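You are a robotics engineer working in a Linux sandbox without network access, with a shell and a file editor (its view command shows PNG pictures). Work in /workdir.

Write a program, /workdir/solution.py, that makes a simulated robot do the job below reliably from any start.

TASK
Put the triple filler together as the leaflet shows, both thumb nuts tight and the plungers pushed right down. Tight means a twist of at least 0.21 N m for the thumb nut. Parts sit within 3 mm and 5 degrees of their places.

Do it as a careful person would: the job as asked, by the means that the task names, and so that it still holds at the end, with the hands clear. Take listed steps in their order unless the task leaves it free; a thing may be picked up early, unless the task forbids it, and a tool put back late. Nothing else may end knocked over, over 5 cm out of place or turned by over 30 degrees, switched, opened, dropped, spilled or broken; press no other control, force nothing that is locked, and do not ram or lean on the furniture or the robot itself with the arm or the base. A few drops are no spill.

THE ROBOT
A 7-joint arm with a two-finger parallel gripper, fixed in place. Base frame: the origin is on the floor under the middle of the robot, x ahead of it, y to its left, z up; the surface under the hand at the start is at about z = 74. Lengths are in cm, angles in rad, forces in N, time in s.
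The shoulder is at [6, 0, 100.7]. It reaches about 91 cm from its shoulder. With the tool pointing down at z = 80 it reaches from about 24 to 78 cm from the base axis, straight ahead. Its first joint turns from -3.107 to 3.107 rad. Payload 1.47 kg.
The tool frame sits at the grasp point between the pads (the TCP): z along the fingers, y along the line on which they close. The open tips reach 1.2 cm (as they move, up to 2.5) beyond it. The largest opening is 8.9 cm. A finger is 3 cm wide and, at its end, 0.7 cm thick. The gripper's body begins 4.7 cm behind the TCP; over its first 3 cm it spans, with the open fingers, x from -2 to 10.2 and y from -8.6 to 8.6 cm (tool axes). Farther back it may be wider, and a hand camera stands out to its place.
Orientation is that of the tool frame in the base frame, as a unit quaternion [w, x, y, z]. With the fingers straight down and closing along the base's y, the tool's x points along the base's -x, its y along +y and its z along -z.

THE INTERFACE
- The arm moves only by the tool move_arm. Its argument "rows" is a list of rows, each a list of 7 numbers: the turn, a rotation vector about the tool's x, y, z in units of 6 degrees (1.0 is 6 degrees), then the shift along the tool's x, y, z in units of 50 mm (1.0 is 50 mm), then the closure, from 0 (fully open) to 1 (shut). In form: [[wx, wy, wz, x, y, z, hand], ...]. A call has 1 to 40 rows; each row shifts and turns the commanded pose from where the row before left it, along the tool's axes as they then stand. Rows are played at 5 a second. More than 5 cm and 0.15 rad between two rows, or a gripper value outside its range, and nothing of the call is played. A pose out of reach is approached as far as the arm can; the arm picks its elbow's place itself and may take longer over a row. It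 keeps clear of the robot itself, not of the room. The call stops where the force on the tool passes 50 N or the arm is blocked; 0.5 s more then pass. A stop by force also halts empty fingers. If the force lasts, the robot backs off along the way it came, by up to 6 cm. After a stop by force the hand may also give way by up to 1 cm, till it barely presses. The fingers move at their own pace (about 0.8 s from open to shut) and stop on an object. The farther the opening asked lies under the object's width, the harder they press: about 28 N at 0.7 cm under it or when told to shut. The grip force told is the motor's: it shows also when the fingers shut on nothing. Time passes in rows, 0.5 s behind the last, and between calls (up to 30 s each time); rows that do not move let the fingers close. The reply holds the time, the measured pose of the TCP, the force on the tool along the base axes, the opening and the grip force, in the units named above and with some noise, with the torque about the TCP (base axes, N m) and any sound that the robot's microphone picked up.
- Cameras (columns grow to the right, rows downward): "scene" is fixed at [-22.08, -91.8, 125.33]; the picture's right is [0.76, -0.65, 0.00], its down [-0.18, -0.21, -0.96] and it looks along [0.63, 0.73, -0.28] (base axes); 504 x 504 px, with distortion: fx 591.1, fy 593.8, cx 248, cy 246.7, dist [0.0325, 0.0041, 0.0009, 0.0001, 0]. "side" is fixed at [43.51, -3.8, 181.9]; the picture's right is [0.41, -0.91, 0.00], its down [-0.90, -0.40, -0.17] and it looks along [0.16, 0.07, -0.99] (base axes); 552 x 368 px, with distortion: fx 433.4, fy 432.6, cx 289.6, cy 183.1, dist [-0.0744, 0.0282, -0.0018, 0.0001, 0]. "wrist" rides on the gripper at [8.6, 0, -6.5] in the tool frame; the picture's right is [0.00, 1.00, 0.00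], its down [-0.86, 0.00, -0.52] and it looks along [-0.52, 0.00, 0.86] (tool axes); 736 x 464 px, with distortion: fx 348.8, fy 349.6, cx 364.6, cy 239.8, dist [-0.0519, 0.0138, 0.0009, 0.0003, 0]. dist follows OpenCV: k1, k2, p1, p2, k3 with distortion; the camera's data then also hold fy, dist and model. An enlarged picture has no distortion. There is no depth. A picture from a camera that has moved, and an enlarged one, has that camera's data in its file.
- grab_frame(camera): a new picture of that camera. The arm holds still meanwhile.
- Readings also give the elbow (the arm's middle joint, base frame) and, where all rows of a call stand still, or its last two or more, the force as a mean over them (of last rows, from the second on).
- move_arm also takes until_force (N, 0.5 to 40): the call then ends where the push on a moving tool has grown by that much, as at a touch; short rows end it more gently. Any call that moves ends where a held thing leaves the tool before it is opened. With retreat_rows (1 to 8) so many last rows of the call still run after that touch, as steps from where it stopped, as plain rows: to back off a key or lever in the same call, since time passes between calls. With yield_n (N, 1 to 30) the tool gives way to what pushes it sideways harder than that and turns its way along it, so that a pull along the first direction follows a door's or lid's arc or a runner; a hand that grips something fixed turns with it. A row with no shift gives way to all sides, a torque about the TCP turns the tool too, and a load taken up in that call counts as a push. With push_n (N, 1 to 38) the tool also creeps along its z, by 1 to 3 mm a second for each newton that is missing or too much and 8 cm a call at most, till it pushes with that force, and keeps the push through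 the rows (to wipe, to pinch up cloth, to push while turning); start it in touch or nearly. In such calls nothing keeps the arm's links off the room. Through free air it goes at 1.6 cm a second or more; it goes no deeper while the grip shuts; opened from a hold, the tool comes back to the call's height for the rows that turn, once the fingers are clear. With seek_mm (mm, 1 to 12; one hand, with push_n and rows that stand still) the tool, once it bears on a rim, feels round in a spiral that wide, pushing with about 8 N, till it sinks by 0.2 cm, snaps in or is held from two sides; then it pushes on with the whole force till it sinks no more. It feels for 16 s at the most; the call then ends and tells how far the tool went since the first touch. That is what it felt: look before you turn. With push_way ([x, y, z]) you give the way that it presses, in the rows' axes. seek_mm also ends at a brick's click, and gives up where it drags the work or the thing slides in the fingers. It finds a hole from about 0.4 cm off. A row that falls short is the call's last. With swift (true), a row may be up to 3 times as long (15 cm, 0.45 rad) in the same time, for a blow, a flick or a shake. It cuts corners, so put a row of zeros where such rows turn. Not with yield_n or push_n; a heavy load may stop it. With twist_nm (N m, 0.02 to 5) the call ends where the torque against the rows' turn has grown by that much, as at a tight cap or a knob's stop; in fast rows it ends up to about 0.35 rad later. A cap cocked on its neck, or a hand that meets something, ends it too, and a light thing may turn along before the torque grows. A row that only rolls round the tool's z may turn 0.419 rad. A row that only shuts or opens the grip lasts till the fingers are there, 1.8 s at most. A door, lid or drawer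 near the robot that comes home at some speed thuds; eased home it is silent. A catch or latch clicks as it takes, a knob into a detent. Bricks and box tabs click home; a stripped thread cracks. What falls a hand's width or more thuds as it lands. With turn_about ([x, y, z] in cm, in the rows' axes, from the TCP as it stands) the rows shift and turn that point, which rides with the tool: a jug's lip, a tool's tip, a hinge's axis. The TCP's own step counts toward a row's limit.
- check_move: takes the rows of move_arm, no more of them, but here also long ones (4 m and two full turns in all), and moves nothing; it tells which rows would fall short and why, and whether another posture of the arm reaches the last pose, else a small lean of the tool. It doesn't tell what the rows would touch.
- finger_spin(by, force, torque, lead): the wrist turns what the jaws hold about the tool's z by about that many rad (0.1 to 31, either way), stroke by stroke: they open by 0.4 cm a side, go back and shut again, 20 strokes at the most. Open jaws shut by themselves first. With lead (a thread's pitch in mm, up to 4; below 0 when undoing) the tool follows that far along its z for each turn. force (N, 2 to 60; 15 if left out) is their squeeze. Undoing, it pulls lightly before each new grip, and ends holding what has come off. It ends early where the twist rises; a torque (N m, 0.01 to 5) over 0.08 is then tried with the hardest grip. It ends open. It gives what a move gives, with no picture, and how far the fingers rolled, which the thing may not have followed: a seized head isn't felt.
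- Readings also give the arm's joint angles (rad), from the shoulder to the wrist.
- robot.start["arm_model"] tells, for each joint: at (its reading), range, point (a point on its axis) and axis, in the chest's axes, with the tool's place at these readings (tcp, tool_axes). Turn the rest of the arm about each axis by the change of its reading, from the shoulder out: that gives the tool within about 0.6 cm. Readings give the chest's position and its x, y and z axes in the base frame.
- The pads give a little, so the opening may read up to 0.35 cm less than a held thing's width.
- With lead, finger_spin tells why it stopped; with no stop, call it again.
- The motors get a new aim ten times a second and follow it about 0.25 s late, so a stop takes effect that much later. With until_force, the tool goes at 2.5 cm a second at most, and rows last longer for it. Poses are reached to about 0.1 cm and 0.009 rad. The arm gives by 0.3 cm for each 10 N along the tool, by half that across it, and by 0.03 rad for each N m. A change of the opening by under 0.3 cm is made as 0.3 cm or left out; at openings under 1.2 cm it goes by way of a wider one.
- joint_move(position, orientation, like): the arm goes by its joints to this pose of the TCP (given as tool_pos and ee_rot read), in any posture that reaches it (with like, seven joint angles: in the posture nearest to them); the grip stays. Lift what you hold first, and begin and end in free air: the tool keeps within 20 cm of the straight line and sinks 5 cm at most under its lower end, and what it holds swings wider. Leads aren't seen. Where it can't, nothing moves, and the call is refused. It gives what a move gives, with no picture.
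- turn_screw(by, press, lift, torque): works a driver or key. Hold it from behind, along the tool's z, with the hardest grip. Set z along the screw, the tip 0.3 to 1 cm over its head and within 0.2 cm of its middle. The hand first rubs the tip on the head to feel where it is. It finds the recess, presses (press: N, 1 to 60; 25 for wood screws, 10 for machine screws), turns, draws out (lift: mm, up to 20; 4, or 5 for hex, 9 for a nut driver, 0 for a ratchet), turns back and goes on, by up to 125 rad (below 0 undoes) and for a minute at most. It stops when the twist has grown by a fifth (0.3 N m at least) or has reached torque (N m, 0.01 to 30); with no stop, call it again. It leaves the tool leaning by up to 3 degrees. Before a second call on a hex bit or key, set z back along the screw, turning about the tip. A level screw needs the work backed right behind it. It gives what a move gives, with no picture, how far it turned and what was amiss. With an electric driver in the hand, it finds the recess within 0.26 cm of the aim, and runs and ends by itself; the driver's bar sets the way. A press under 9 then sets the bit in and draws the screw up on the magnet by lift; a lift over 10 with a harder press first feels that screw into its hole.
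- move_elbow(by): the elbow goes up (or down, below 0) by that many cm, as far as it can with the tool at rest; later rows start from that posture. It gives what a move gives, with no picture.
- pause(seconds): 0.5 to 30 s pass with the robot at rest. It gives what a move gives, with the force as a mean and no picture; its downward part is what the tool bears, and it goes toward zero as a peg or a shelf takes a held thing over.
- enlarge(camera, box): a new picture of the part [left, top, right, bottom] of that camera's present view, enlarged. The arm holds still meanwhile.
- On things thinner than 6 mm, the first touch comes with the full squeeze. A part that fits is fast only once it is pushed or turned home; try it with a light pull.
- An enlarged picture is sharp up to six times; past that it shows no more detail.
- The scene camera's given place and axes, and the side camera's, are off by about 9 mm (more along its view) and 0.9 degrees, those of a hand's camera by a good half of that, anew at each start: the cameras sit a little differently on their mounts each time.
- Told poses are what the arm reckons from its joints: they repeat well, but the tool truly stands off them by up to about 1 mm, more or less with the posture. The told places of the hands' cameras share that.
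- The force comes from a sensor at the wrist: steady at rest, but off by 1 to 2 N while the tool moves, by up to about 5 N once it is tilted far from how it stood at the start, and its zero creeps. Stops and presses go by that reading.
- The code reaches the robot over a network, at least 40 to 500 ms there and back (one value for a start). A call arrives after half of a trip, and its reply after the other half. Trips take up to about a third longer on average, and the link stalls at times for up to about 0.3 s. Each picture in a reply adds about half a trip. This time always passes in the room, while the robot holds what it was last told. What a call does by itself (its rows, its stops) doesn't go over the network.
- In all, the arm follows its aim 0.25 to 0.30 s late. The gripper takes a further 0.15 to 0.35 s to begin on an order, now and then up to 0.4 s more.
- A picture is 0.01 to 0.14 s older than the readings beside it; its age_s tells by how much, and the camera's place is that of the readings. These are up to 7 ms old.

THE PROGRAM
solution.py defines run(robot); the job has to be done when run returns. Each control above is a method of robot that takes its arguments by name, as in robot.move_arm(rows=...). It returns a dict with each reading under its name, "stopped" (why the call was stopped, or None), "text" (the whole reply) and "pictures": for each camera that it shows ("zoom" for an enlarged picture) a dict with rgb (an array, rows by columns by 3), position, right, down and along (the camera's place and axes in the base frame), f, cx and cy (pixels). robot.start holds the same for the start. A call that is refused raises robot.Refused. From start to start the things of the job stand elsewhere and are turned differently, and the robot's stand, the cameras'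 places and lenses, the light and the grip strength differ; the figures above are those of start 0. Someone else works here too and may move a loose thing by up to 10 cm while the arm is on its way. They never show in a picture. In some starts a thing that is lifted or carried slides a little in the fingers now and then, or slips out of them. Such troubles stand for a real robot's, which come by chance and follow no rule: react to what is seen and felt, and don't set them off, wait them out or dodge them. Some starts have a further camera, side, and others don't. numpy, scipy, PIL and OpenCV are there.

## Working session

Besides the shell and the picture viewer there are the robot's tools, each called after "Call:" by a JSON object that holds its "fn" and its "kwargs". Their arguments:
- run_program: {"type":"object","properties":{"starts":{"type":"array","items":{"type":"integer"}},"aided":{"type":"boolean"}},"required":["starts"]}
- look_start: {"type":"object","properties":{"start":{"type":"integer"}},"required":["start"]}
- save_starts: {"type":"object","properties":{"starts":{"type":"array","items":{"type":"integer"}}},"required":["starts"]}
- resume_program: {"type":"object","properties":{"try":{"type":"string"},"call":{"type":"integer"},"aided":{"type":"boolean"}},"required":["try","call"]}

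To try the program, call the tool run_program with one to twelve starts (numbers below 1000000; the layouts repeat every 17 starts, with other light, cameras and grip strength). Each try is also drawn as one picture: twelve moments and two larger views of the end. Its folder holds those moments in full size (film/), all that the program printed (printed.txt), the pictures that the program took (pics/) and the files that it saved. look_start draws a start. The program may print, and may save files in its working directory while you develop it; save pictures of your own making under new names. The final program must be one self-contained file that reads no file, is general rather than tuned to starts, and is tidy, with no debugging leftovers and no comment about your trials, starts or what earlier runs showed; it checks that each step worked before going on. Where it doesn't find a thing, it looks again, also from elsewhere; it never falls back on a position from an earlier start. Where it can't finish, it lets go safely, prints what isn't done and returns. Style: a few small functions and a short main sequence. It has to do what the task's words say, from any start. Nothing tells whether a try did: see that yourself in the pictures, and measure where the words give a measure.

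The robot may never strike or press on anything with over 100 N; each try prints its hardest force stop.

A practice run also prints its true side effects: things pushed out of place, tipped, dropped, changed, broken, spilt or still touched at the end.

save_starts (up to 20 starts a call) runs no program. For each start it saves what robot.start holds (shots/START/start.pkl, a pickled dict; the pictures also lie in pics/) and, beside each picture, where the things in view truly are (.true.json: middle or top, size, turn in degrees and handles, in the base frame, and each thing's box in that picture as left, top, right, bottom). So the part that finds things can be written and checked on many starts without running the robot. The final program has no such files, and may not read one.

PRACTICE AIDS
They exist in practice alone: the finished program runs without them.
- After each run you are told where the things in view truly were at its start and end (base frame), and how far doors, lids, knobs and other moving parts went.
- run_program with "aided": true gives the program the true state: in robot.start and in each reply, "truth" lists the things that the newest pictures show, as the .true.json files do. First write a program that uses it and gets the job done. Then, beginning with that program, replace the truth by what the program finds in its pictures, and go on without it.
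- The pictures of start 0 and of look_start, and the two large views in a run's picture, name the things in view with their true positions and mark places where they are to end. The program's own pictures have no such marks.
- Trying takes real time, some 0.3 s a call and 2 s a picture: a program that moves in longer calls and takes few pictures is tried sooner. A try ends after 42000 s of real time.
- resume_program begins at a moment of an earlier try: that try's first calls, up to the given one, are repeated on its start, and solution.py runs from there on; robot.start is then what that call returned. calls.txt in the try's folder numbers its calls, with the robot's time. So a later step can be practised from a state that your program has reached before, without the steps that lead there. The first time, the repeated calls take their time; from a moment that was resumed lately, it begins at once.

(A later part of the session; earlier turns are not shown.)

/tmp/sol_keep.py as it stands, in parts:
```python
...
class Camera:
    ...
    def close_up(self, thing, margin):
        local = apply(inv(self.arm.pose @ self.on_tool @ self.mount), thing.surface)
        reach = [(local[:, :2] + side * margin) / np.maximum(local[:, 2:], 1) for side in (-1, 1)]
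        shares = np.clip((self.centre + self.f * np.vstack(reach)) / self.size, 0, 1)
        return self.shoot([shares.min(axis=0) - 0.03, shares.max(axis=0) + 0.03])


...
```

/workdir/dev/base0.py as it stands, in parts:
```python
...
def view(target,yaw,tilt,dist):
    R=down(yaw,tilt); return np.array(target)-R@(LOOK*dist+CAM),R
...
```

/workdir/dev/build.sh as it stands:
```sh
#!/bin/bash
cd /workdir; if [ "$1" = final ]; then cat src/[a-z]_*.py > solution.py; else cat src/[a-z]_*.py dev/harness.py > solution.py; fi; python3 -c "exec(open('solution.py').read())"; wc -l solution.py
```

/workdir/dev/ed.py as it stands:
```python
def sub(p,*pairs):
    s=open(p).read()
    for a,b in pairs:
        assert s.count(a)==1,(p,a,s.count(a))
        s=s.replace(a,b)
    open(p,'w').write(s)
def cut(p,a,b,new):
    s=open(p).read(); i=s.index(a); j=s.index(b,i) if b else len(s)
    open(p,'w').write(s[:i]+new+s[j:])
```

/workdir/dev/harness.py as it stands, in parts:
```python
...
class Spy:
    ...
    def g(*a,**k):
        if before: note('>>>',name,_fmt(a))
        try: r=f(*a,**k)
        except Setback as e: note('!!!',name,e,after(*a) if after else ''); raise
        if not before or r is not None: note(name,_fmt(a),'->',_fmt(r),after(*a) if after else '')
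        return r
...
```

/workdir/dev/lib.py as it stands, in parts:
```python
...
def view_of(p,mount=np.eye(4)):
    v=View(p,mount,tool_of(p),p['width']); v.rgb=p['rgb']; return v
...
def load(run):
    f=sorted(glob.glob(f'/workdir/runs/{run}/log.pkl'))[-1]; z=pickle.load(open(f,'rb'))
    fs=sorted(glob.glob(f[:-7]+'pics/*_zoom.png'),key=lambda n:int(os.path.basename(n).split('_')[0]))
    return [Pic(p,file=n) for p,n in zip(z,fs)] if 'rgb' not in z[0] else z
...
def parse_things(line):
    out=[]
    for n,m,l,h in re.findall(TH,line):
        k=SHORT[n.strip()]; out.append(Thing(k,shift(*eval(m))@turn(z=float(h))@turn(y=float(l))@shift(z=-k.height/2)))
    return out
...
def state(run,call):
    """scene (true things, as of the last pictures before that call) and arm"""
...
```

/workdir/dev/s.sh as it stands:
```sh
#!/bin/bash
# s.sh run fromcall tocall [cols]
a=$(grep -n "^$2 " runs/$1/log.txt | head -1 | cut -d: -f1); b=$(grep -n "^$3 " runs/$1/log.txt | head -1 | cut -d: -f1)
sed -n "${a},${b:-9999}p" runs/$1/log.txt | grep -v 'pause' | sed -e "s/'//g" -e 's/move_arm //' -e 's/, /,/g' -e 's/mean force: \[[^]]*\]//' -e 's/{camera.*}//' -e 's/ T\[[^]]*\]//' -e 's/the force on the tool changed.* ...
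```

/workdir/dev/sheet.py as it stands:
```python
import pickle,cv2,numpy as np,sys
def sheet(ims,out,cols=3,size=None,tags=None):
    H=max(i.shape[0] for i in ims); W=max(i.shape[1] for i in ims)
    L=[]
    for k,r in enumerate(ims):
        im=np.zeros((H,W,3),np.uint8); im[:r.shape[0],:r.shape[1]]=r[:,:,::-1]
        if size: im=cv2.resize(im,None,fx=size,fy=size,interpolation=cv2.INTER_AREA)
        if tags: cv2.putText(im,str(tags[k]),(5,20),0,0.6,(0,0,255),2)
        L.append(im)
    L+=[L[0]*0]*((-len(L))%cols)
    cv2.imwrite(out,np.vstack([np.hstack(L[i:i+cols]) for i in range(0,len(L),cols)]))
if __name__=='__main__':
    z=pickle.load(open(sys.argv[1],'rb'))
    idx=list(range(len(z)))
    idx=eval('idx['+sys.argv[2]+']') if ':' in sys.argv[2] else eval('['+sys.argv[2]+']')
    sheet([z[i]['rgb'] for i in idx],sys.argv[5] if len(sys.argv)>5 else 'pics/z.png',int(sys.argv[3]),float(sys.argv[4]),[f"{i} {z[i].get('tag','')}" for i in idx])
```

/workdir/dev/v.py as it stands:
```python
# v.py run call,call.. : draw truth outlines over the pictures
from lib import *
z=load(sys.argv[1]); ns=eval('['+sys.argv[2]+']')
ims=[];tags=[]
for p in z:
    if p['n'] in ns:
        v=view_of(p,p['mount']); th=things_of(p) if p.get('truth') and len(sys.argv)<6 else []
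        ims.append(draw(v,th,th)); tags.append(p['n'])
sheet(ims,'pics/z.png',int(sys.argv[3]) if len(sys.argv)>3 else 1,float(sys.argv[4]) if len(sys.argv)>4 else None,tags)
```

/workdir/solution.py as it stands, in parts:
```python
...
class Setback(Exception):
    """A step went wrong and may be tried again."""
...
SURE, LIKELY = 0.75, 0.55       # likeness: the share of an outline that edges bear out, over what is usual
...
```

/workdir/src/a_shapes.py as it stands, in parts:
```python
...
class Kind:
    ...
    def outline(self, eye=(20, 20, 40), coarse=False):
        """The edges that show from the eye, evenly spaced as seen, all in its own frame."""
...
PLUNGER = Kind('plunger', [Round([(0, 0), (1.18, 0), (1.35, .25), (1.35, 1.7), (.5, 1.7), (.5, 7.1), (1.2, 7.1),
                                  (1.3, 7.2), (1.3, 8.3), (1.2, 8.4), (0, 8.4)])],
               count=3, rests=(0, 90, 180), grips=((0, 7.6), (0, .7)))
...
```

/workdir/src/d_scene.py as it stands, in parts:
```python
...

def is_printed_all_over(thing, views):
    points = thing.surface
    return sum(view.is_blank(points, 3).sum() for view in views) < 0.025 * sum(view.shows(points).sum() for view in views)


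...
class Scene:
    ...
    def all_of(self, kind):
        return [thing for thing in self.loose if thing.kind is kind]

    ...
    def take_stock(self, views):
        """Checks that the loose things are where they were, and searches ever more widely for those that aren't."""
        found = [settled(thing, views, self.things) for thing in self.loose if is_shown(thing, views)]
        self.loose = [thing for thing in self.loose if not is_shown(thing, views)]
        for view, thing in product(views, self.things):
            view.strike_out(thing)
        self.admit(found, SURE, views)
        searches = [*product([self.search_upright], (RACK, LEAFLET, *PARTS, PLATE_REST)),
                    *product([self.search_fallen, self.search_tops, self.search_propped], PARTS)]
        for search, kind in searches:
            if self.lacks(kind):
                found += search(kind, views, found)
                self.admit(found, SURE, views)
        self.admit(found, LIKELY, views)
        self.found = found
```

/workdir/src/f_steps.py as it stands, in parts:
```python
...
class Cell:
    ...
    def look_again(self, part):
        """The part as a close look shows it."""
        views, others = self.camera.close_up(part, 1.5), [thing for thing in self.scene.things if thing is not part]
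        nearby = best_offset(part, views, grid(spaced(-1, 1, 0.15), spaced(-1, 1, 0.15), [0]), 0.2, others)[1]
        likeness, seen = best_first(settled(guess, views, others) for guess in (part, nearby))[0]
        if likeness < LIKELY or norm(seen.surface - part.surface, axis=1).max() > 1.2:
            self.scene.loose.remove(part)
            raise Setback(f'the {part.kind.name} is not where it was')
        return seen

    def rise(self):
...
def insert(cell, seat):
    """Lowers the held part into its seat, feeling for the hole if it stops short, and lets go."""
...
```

```bash
cd /workdir && n=$(grep -n "injected drop in" runs/033_start46/log.txt | tail -1 | cut -d: -f1); sed -n "$n,\$p" runs/033_start46/log.txt | grep -B1 ">>>\|!!! look\|injected\|thud" | grep -v '^--' | sed -e 's/ T\[[^]]*\]//' | cut -c1-200 | head -24;  echo; n=$(grep -n ">>> pick.*plate" runs/033_start53/log.txt | head -1 | cut -d: -f1); sed -n "$n,\$p" runs/033_start53/log.txt | grep ">>>\|!!!\|injected\|thud\|left\|take_stock" | sed -e 's/ T\[[^]]*\]//' | cut -c1-200 | head -16
```

```text
342 move_arm {'rows': 34, 'until_force': 6.0} t1124.0 p[60.07, -1.31, 96.75] F[-0.4, 0.2, 0.3] w0.0 g21.8 mean force: [-0.24, 0.28, 0.28] | injected drop in row 24
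# !!! insert injected drop 
# take_stock   ->  flet 92,-4,0.1 l29 q0.94; nger 45,25,0.0 l0 q1.09; rest 71,-31,0.0 l0 q1.07; nger 44,11,-0.1 l0 q1.04; rack 67,22,0.0 l0 q0.99; nger 60,-1,1.2 l0 q0.98 LACKS 
# >>> pick  lunger[59.66, -1.27, 79.4] l0.0 h-175.4 hold(c1.4 l0) [58.8, -1.3, 84.5, -0.0, -0.0, 6.0]
367 enlarge {'camera': 'wrist', 'box': [254.39, 131.49, 443.84, 356.23]} pic95
# !!! look_again the plunger is not where it was fits 0.44 0.44 0.44 0.44
# take_stock   ->  flet 92,-4,0.1 l29 q0.94; nger 44,11,-0.1 l0 q1.10; rest 71,-31,0.0 l0 q1.09; nger 45,25,0.0 l0 q1.02; rack 67,22,0.0 l0 q0.99; nger 60,-1,1.2 l0 q1.09 LACKS 
# >>> pick  lunger[59.68, -1.25, 79.4] l0.0 h0.0 hold(c1.4 l0) [58.8, -1.3, 84.5, -0.0, -0.0, 1.8]
392 enlarge {'camera': 'wrist', 'box': [256.82, 131.0, 445.99, 355.18]} pic108
# !!! look_again the plunger is not where it was fits 0.05 0.03 0.17 0.12
# take_stock   ->  flet 92,-4,0.1 l29 q0.94; rest 71,-31,0.0 l0 q1.09; nger 44,11,-0.1 l0 q1.02; rack 67,22,0.0 l0 q0.99; nger 45,25,0.0 l0 q0.85; nger 60,-1,1.2 l0 q1.12 LACKS 
# >>> pick  lunger[59.71, -1.26, 79.4] l0.0 h176.0 hold(c1.4 l0) [58.9, -1.2, 84.5, -0.0, -0.0, -2.7]
417 enlarge {'camera': 'wrist', 'box': [256.93, 132.64, 446.03, 356.73]} pic121
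# !!! look_again the plunger is not where it was fits 0.17 0.12 0.18 0.18
# take_stock   ->  flet 92,-4,0.1 l29 q0.94; nger 44,11,-0.1 l0 q1.10; rest 71,-31,0.0 l0 q1.09; nger 44,25,0.0 l0 q1.00; rack 67,22,0.0 l0 q0.94; nger 60,-1,1.2 l0 q1.04 LACKS 
# >>> pick  lunger[59.65, -1.25, 79.4] l0.0 h180.0 hold(c1.4 l0) [58.8, -1.2, 84.5, -0.0, -0.0, 1.3]
442 enlarge {'camera': 'wrist', 'box': [254.83, 134.04, 442.91, 357.04]} pic134
# !!! look_again the plunger is not where it was fits 0.06 0.05 0.17 0.08
# take_stock   ->  flet 92,-4,0.1 l29 q0.94; nger 44,11,-0.1 l0 q1.10; nger 44,25,0.0 l0 q1.00; rest 71,-31,0.0 l0 q1.15; rack 67,22,0.0 l0 q1.01 LACKS plunger
# >>> pick  lunger[43.98, 10.53, 78.08] l0.1 h177.8 hold(c0.0 l0) [44.0, 10.5, 83.0, -0.0, -0.1, -2.0]
472 enlarge {'camera': 'wrist', 'box': [251.4, 182.34, 444.39, 448.09]} pic148
# >>> insert  seat(lunger -5)
# check_seat  seat(lunger -5)  ->  7.1 foot 6.97 off 0.03 lean 0.1 fits 1.00
# >>> pick  lunger[44.49, 25.43, 78.2] l0.0 h0.0 hold(c0.0 l0) [44.5, 25.4, 83.1, -0.0, -0.0, 7.4]

# >>> pick   plate[69.59, -23.6, 75.9] l0.0 h83.3 hold(c0.0 l0) [69.6, -23.6, 77.0, 0.0, 0.0, -76.3]
# >>> insert  seat( plate 0)
417 move_arm {'rows': 3, 'until_force': 6.0} t846.7 p[65.84, 3.72, 91.46] F[0.3, 0.3, 0.2] w1.28 g2.1 heard: thud | stopped in row 3: the held thing left the tool; the commanded pose is now the measur
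# !!! insert stopped in row 3: the held thing left the tool 
# >>> set_down  
# !!! set_down there is no room to put the clamp plate down 
# take_stock   ->  flet 93,3,0.1 l29 q1.47; nger 59,25,0.4 l1 q1.17;  nut 73,19,0.0 l0 q1.15; rest 70,-24,0.0 l0 q1.08; rack 55,31,0.0 l0 q1.05; nger 61,45,-0.2 l0 q1.05; nger 58,31,0.6 l0 q1.03;  nut
# take_stock   ->  flet 93,3,0.1 l29 q1.47;  nut 73,19,0.0 l0 q1.15;  nut 77,6,0.0 l0 q1.17; rest 70,-24,0.0 l0 q1.13; rack 55,31,0.0 l0 q1.02; nger 61,45,-0.2 l0 q1.02; nger 59,25,0.4 l1 q0.91; nger 
# take_stock   ->  flet 93,3,0.1 l29 q1.47; nger 61,45,-0.2 l0 q1.06;  nut 73,19,0.0 l0 q1.06; rest 70,-24,0.0 l0 q1.02;  nut 77,6,0.0 l0 q1.02; nger 58,31,0.6 l0 q1.01; rack 55,31,0.0 l0 q0.99; nger 
# take_stock   ->  flet 93,3,0.1 l29 q1.47;  nut 73,19,0.0 l0 q1.06;  nut 77,6,0.0 l0 q1.02; nger 61,45,-0.2 l0 q1.13; rest 70,-24,0.0 l0 q1.11; nger 59,25,0.4 l1 q1.02; rack 55,31,0.0 l0 q0.99; nger 
# take_stock   ->  flet 93,3,0.1 l29 q1.47; nger 61,45,-0.2 l0 q1.19;  nut 73,19,0.0 l0 q1.09; rest 70,-24,0.0 l0 q1.03;  nut 77,6,0.0 l0 q1.01; rack 55,31,0.0 l0 q0.99; nger 58,25,0.4 l1 q0.97; late 
# take_stock   ->  flet 93,3,0.1 l29 q1.47; nger 59,25,0.4 l1 q1.20;  nut 77,6,0.0 l0 q1.16;  nut 73,19,0.0 l0 q1.12; rack 55,31,0.0 l0 q1.05; rest 70,-24,0.0 l0 q1.04; nger 61,45,-0.2 l0 q1.02; nger 
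# take_stock   ->  flet 93,3,0.1 l29 q1.47;  nut 77,6,0.0 l0 q1.16;  nut 73,19,0.0 l0 q1.12; rest 70,-24,0.0 l0 q1.13; nger 61,45,-0.2 l0 q1.03; rack 55,31,0.0 l0 q1.03; nger 58,31,0.6 l1 q1.03; nger 
# take_stock   ->  flet 93,3,0.1 l29 q1.47;  nut 73,19,0.0 l0 q1.05; rack 55,31,0.0 l0 q1.03;  nut 77,6,0.0 l0 q1.02; rest 70,-24,0.0 l0 q1.01; nger 58,31,0.6 l1 q0.98; nger 61,44,-0.1 l0 q0.98; nger 
# take_stock   ->  flet 93,3,0.1 l29 q1.47;  nut 73,19,0.0 l0 q1.05;  nut 77,6,0.0 l0 q1.02; nger 58,25,0.5 l0 q1.15; nger 61,44,-0.1 l0 q1.12; rack 55,31,0.0 l0 q1.03; rest 70,-24,0.0 l0 q1.02; nger 
# take_stock   ->  flet 93,3,0.1 l29 q1.47; nger 61,44,-0.1 l0 q1.18;  nut 73,19,0.0 l0 q1.10; nger 59,25,0.5 l0 q1.05; rest 70,-24,0.0 l0 q0.99;  nut 77,6,0.0 l0 q0.97; rack 55,31,0.0 l0 q0.97; nger 
```

```bash
cd /workdir && export OMP_NUM_THREADS=1 OPENBLAS_NUM_THREADS=1 && python3 dev/v.py 033_start46 367,392 2 0.8 && dev/s.sh 033_start53 408 422 200 | cut -c1-220
```

```text
408 enlarge  pic142
# >>> insert  seat( plate 0)
409 {38,uf6.0} t836.5 p[72.55,3.79,90.71] F[0.5,0.2,-0.6] w4.4 g27.7 
411 enlarge  pic143
# find_stand    -> 0.85 stand[64.52,3.84,81.05] l0.0 h90.2 fits 0.85 0.85 0.85 0.85 0.85
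413 enlarge  pic144
# as_held  plate[72.54,3.78,89.57] l0.1 h-89.7 [72.5,3.8,90.7,-0.1,-0.1,87.1]  -> 0.88  plate[72.52,3.85,88.84] l1.2 h-89.9 fits 0.88 0.88 0.88 0.88 0.88
414 {1,uf6.0} t842.1 p[72.51,3.84,91.48] F[-0.2,0.2,-0.6] w4.4 g27.6 
416 enlarge  pic145
# as_held  plate[72.52,3.92,89.61] l0.3 h-89.9 [72.5,3.8,91.5,0.9,-0.6,87.0]  -> 0.85  plate[72.52,3.92,89.61] l0.3 h-89.9 fits 0.86 0.86 0.86 0.86 0.87
417 {3,uf6.0} t846.7 p[65.84,3.72,91.46] F[0.3,0.3,0.2] w1.28 g2.1 heard: thud | stopped in row 3: the held thing left the tool; the commanded pose is now the measured one
# !!! insert stopped in row 3: the held thing left the tool 
418 {11,uf12} t849.8 p[65.78,3.7,97.57] F[0.1,0.4,-0.1] w0.0 g21.8 
# >>> set_down  
# !!! set_down there is no room to put the clamp plate down 
419 {4} t851.4 p[65.83,3.69,101.08] F[0.5,0.3,0.2] w0.0 g20.9 
422 enlarge  pic146
```

View /workdir/pics/z.png

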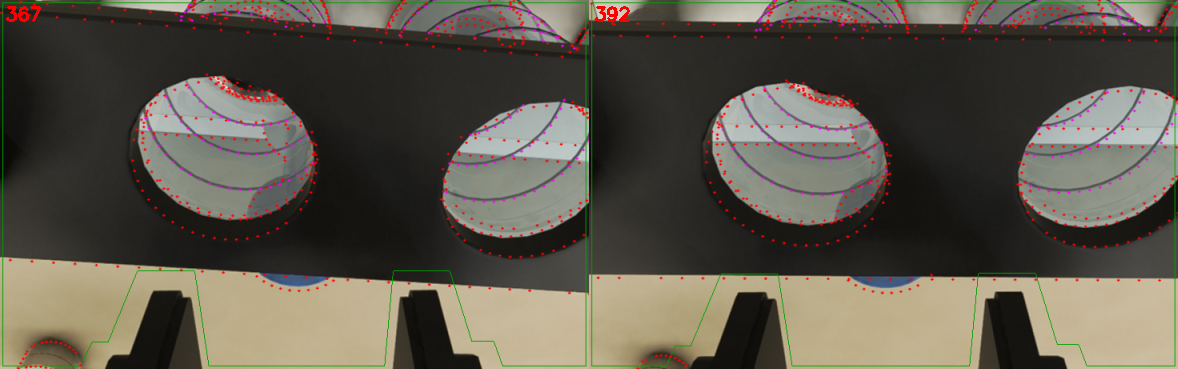

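```bash
cd /workdir/dev && cat > t52.py <<'E'
from lib import *
from collections import Counter,defaultdict
picks=Counter(); outs=defaultdict(list); slides=defaultdict(list)
for f in sorted(glob.glob('/workdir/runs/0[1-3]*/log.txt')):
    run=f.split('/')[-2]
    if int(run[:3])<15: continue
    kind=None; t0=None; t=0; slid=''
    for line in open(f):
        m=re.search(r' t([\d.]+) p\[([^]]*)\]',line)
        if m: t=float(m[1]); p=eval(m[2])
        if line.startswith('# >>> pick'):
            th=parse_things(line)
            if th: kind=th[0].kind.name
            slid=''
        if re.match('# >>> (insert|set_down)',line) and kind: picks[kind]+=1; t0=t
        if 'left the tool' in line and line[0]!='#' and t0 and re.search(r' g[0-9]\.',line): outs[kind].append('%s:%.0fs,z%.0f%s'%(run[1:3]+'_'+run[9:],t-t0,p[2],slid))
        if line.startswith('# as_held'):
            th=parse_things(line)
            if len(th)==2 and norm(th[0].middle-th[1].middle)>.2: slides[kind].append('%.1f'%((th[1].middle-th[0].middle)[2])); slid='*'
for k in picks: print(k,picks[k],'\n  out',' '.join(outs[k]),'\n  slides',' '.join(slides[k]))
E
python3 t52.py
```

```text
clamp plate 46 
  out 33_53:29s,z91* 
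  slides -0.7
nozzle 207 
  out 27_42:3s,z80 
  slides 0.2 0.4 -0.8 -0.9
barrel 205 
  out 27_47:8s,z85 33_58:11s,z87 
  slides -0.2 -0.2 -1.1 -0.4 -0.4 -0.3 1.2 -0.2 1.6 0.7
thumb nut 108 
  out  
  slides 0.2 -0.2 -0.4 -0.2
plunger 252 
  out  
  slides -1.0 0.1 0.1 0.1 -0.4 -1.5
```

```bash
cd /workdir/dev && sed -i "s/ and re.search(r' g\[0-9\]\\\\.',line)/ and re.search(r' w[01]\\\\.',line)/" t52.py && python3 t52.py
```

```text
clamp plate 46 
  out 33_53:29s,z91* 
  slides -0.7
nozzle 207 
  out 27_42:3s,z80 27_45:9s,z84 27_50:10s,z83 33_57:4s,z82 
  slides 0.2 0.4 -0.8 -0.9
barrel 205 
  out 33_58:6s,z80 33_59:4s,z83 
  slides -0.2 -0.2 -1.1 -0.4 -0.4 -0.3 1.2 -0.2 1.6 0.7
thumb nut 108 
  out 19_11:7s,z84 21_15:5s,z81 21_15:5s,z83 21_22:6s,z79 21_25:5s,z78 33_54:7s,z85 33_57:7s,z88 
  slides 0.2 -0.2 -0.4 -0.2
plunger 252 
  out 21_16:11s,z89 21_25:15s,z96 27_37:146s,z80 27_50:7s,z87 33_60:9s,z84 
  slides -1.0 0.1 0.1 0.1 -0.4 -1.5
```

```bash
cd /workdir && grep -h finger_spin runs/0[23]*/log.txt | sed -e 's/.* g[0-9.]* //' -e 's/[0-9][0-9.]*/N/g' | sort | uniq -c | sort -rn | cut -c1-330; grep -h "^# screw" runs/033*/log.txt | awk '{printf "%s/%s ", $(NF-1),substr($NF,1,1)}'; grep -h "stops so far" runs/0[23]*/log.txt | grep -o "hardest at [0-9]*" | sort | uniq -c
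```

```text
     23 mean force: [N, -N, N] | fingers rolled: N | strokes: N | stopped: the twist at the wrist rose to the torque asked for
     22 mean force: [N, -N, -N] | fingers rolled: N | strokes: N
     21 mean force: [-N, N, -N] | fingers rolled: N | strokes: N
     20 mean force: [N, -N, N] | fingers rolled: N | strokes: N
     17 mean force: [-N, -N, -N] | fingers rolled: N | strokes: N | stopped: the twist at the wrist rose to the torque asked for
     13 mean force: [N, N, -N] | fingers rolled: N | strokes: N
     13 mean force: [-N, N, N] | fingers rolled: N | strokes: N
     13 mean force: [-N, -N, N] | fingers rolled: N | strokes: N
     12 mean force: [-N, N, -N] | fingers rolled: N | strokes: N | stopped: the twist at the wrist rose to the torque asked for
     11 mean force: [N, N, N] | fingers rolled: N | strokes: N
     11 mean force: [N, -N, -N] | fingers rolled: N | strokes: N | stopped: the twist at the wrist rose to the torque asked for
     11 mean force: [-N, -N, -N] | fingers rolled: N | strokes: N
     10 mean force: [-N, N, N] | fingers rolled: N | strokes: N | stopped: the twist at the wrist rose to the torque asked for
      8 mean force: [N, N, N] | fingers rolled: N | strokes: N | stopped: the twist at the wrist rose to the torque asked for
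      7 mean force: [N, N, -N] | fingers rolled: N | strokes: N | stopped: the twist at the wrist rose to the torque asked for
      7 mean force: [-N, N, -N] | fingers rolled: N | strokes: N | stopped: it turns too hard, or the strokes slip, at about N N m
      7 mean force: [-N, -N, N] | fingers rolled: N | strokes: N | stopped: the twist at the wrist rose to the torque asked for
      5 mean force: [-N, -N, -N] | fingers rolled: N | strokes: N | stopped: it turns too hard, or the strokes slip, at about N N m
      4 mean force: [N, N, N] | stops so far: N, the hardest at N N | fingers rolled: N | strokes: N
      4 mean force: [N, -N, N] | fingers rolled: N | strokes: N | stopped: it turns too hard, or the strokes slip, at about N N m
      4 mean force: [-N, N, N] | fingers rolled: N | strokes: N | stopped: it turns too hard, or the strokes slip, at about N N m
      3 mean force: [N, N, N] | fingers rolled: N | strokes: N | stopped: it turns too hard, or the strokes slip, at about N N m
      3 mean force: [N, N, -N] | fingers rolled: N | strokes: N | stopped: it turns too hard, or the strokes slip, at about N N m
      2 mean force: [N, N, N] | stops so far: N, the hardest at N N | fingers rolled: N | strokes: N | stopped: the twist at the wrist rose to the torque asked for
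      2 mean force: [N, N, N] | stops so far: N, the hardest at N N | fingers rolled: N | strokes: N | stopped: it turns too hard, or the strokes slip, at about N N m
      2 mean force: [N, -N, -N] | fingers rolled: N | strokes: N | stopped: it turns too hard, or the strokes slip, at about N N m
      2 mean force: [-N, -N, N] | fingers rolled: N | strokes: N | stopped: it turns too hard, or the strokes slip, at about N N m
30.00/F 40.07/T 6.11/T 0.19/T 30.00/F 40.79/T 5.81/T 0.02/T 30.00/F 40.46/T 4.97/T 6.82/T 0.02/T 30.00/F 40.25/T 4.36/T 0.37/T 30.00/F 40.82/T 6.16/T 9.97/T 2.83/T 30.00/F 39.86/T 3.18/T 0.75/T 30.00/F 40.65/T 5.76/T 0.65/T 30.00/F 41.10/T 5.76/T 0.75/T 30.00/F 40.86/T 5.81/T 2.85/T     204 hardest at 61
    372 hardest at 62
```

```bash
cd /workdir && for f in runs/0[23]*/log.txt; do grep -h "finger_spin\|^# screw" $f | sed -e 's/.*rolled: \([0-9.]*\).*at about \([0-9.]*\).*/\1~\2/' -e 's/.*rolled: \([0-9.]*\).*rose.*/\1!/' -e 's/.*rolled: \([0-9.]*\).*//' -e 's/^# screw.*/|/' | tr '\n' ' ' | grep '~' | sed "s/^/$(basename $(dirname $f)) /"; done; cd dev; python3 -c "
from lib import *
z=load('033_start60')
for p in z[-8:]:
    for t in p['truth']:
        if 'nut' in t['name']: print(t)
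" | tail -2
```

```text
021_start14   |   8.901~0.27 | 4.171~0.23 1.71! | 0.175! | 
021_start15   |   9.076~0.29 | 5.655! | 0.192! | 
021_start16   |   8.727~0.21 0.279! | 4.014~0.26 | 11.275! | 3.264! | 0.82! | 
021_start17   |   10.123! | 3.752~0.24 1.955! | 0.768! | 
021_start18   |   8.727~0.22 6.685! | 2.845~0.27 | 
021_start20   |   10.297! | 3.368~0.24 1.798! | 0.175! | 
021_start22   |   9.948! | 3.473~0.23 1.955! | 0.367! | 
021_start28   |   10.332! | 3.648~0.26 | 6.161! | 4.136! | 3.77! | 0.035! | 
026_start35   |   9.46! | 2.845~0.23 2.129! | 0.017! | 
026_start38   |   8.727~0.28 | 4.468~0.22 0.925! | 0.768! | 
026_start40   |   9.46! | 3.63~0.23 0.75! | 3.857! | 0.698! | 
026_start49   |   9.076~0.28 | 5.061~0.31 | 4.224! | 2.845! | 
027_start36   |   8.901~0.24 0.017! | 3.822~0.25 1.047! | 0.646! | 
027_start37   |   10.385! | 3.002~0.26 | 0.017! | 
027_start42   |   9.285! | 2.827~0.23 2.129! | 0.0! | 
027_start44   |   8.901~0.24 0.873! | 3.019~0.22 1.972! | 0.175! | 
027_start45   |   10.001! | 3.299~0.18 2.496! | 3.543! | 3.264! | 9.233! | 0.035! | 
027_start47   |   10.123! | 3.63~0.24 2.478! | 0.82! | 
027_start50   |   9.477! | 3.107~0.24 2.304! | 3.473! | 0.367! | 
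033_start46   |   9.076~0.28 | 3.63~0.22 2.478! | 0.192! | 
033_start52   |   9.46! | 2.845~0.24 2.129! | 6.824! | 0.017! | 
033_start54   |   9.25! | 4.363~0.27 | 0.367! | 
033_start57   |   8.709~0.25 0.157! | 3.176! | 0.75! | 
033_start59   |   10.105! | 3.281~0.24 2.478! | 0.75! | 
{'name': 'thumb nut', 'centre': [54.4, -5.2, 87.2], 'size': [2.8, 2.8, 1.5], 'yaw': -67.0, 'tilt': 0, 'foot_top_z': [86.4, 87.9]}
{'name': 'thumb nut', 'centre': [59.1, -24.2, 87.3], 'size': [2.8, 2.8, 1.5], 'yaw': -123.0, 'tilt': 0, 'foot_top_z': [86.5, 88.0]}
```

```bash
cd /workdir && python3 - <<'E'
import sys; sys.path.insert(0,'dev')
from ed import *
sub('src/d_scene.py',('''        self.found = found
''',''),
('''def is_printed_all_over''','''def is_hidden(thing, view, others):
    return len(view.outline(thing, others)[0]) < 0.5 * len(view.outline(thing)[0])


def is_printed_all_over'''))
sub('src/f_steps.py',('''        """The part as a close look shows it."""
        views, others = self.camera.close_up(part, 1.5), [thing for thing in self.scene.things if thing is not part]
''','''        """The part as a close look shows it, or as last seen if other things hide it from here."""
        views, others = self.camera.close_up(part, 1.5), [thing for thing in self.scene.things if thing is not part]
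        if is_hidden(part, views[0], others):
            return part
'''),
('''            rolled += abs(float(re.search(r'fingers rolled: (\\S+)', account)[1]))
''','''            rolled += sum(abs(float(number)) for number in re.findall(r'fingers rolled: (\\S+)', account))
'''))
E
grep -n "\.found" dev/*.py | head; cd dev; export OMP_NUM_THREADS=1 OPENBLAS_NUM_THREADS=1; cat > t53.py <<'E'
from lib import *
for call in (367,392,417):
    sc,arm,zs=state('033_start46',call); p=zs[-1]; v=view_of(p,p['mount'])
    part=min(sc.all_of(PLUNGER),key=lambda t:norm(t.middle-sc.stand.middle)); others=[t for t in sc.things if t is not part]
    print(part.middle,len(v.outline(part,others)[0]),len(v.outline(part)[0]))
E
python3 t53.py; cat mc.py
```

```text
dev/t10.py:3:    out=[]; q={id(t):l for l,t in sc.found}; used=set()
dev/t10.py:11:        else: out.append('MISS %s %s t%d (%.2f)'%(k.name,np.round(u['centre']),u['tilt'],max([l for l,t in sc.found if t.kind is k and norm(t.middle-u['centre'])<1.2]+[0])))
dev/t35.py:6:    Q={id(t):l for l,t in sc.found}
[59.6 -1.3 79.5] 33 90
[59.6 -1.3 79.5] 29 89
[59.6 -1.3 79.5] 25 89
from lib import *
LEAF={0:(94.2,1,-91),1:(91.1,9,-92)}
def sample(seed):
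    rng=np.random.default_rng(seed); s=int(rng.integers(17)); sc,arm=layout(s)
    if not sc.all_of(LEAFLET): sc.loose.append(from_truth({'name':'leaflet','centre':[94.2,sc.stand.middle[1],0],'yaw':-90}))
    if not sc.all_of(PLATE_REST): p=sc.all_of(PLATE)[0]; sc.loose.append(resting(PLATE_REST,*p.middle[:2],74,p.heading))
    i=int(rng.integers(12))
    for seat in SEATS[:i+1]:
        part=min(sc.all_of(seat.kind),key=lambda p:norm(p.middle-sc.stand.middle)); sc.loose.remove(part)
        if seat is not SEATS[i]: sc.seated[seat]=seat.home
    k=seat.kind; obst=KDTree(sc.obstacles())
    while True:
        u=rng.random(); xy=(part.middle*(1-u)+u*sc.part_at(seat,0).middle)[:2]+rng.normal(0,6,2)
        lean=rng.choice([l for l in k.rests if not (k in (NOZZLE,PLUNGER) and l==0)])
        on=(abs(apply(inv(sc.stand.pose),(*xy,74))[:2])<(11.7,5.2)).all()
        t=resting(k,*xy,74+1.2*on,rng.uniform(0,360),lean)
        if not any(o.kind.contains(apply(inv(o.pose),t.surface+.05*UP)).any() for o in sc.things) and t.middle[0]<84: break
    sc.loose.append(t); return s,sc,arm,seat,t
def play(seed,verbose=False):
    s,sc,arm,seat,t=sample(seed); cell=types.SimpleNamespace(scene=sc,arm=arm); out=[]; t0=time.time()
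    desc='%d L%d %s x%g at %s on stand %s l%.0f h%.0f'%(seed,s,t.kind.name,seat.x,t.middle.round(1),apply(inv(sc.stand.pose),t.middle)[:2].round(1),t.lean,wrap(t.heading-sc.stand.heading))
    # other parts of the kind go first
    for other in [o for o in sc.all_of(seat.kind) if o is not t]:
        sc.loose.remove(other); sc.seated[seat]=seat.home; seat=SEATS[SEATS.index(seat)+1]
    for n in range(6):
        try: part,hold,tool,stop=choose_move(cell,seat)
        except Setback: return 'FAIL-noplan %s %s %.0fs'%(desc,out,time.time()-t0)
        if not stop: return 'ok %s %s %.0fs'%(desc,out,time.time()-t0)
        sc.loose.remove(part); cell.hold=hold; cell.held=part
        part=Thing(part.kind,goal_for(cell,stop)); part.pose=shift(z=74-part.surface[:,2].min())@part.pose; sc.loose.append(part)
        out.append('%s%s l%.0f'%('' if hold.is_firm else 'R',part.middle[:2].round(),part.lean))
    return 'FAIL-loop %s %s %.0fs'%(desc,out,time.time()-t0)
if __name__=='__main__':
    for seed in eval(sys.argv[1]): print(play(seed),flush=True)
```

```bash
cd /workdir && python3 - <<'E'
import sys; sys.path.insert(0,'dev')
from ed import *
sub('src/f_steps.py',('''        if is_hidden(part, views[0], others):
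            return part
''',''),
('''        if likeness < LIKELY or norm(seen.surface - part.surface, axis=1).max() > 1.2:
            self.scene.loose.remove(part)
            raise Setback(f'the {part.kind.name} is not where it was')
        return seen
''','''        if likeness > LIKELY and norm(seen.surface - part.surface, axis=1).max() < 1.2:
            return seen
        if is_hidden(part, views[0], others):
            return part
        self.scene.loose.remove(part)
        raise Setback(f'the {part.kind.name} is not where it was')
'''))
E
dev/build.sh final; python3 -m pyflakes solution.py 2>&1 | head; awk 'length>130' solution.py | wc -l; grep -n "print\|open(\|truth" solution.py
```

```text
1548 solution.py
python3.13: No module named pyflakes
0
796:def is_printed_all_over(thing, views):
935:            return [pair for pair in found if is_printed_all_over(pair[1], views)]
1526:            print(f'Setback: {setback}')
1546:            print('Not done:', ', '.join(list(STEPS)[index:]))
1548:    print('The filler is assembled.')
```

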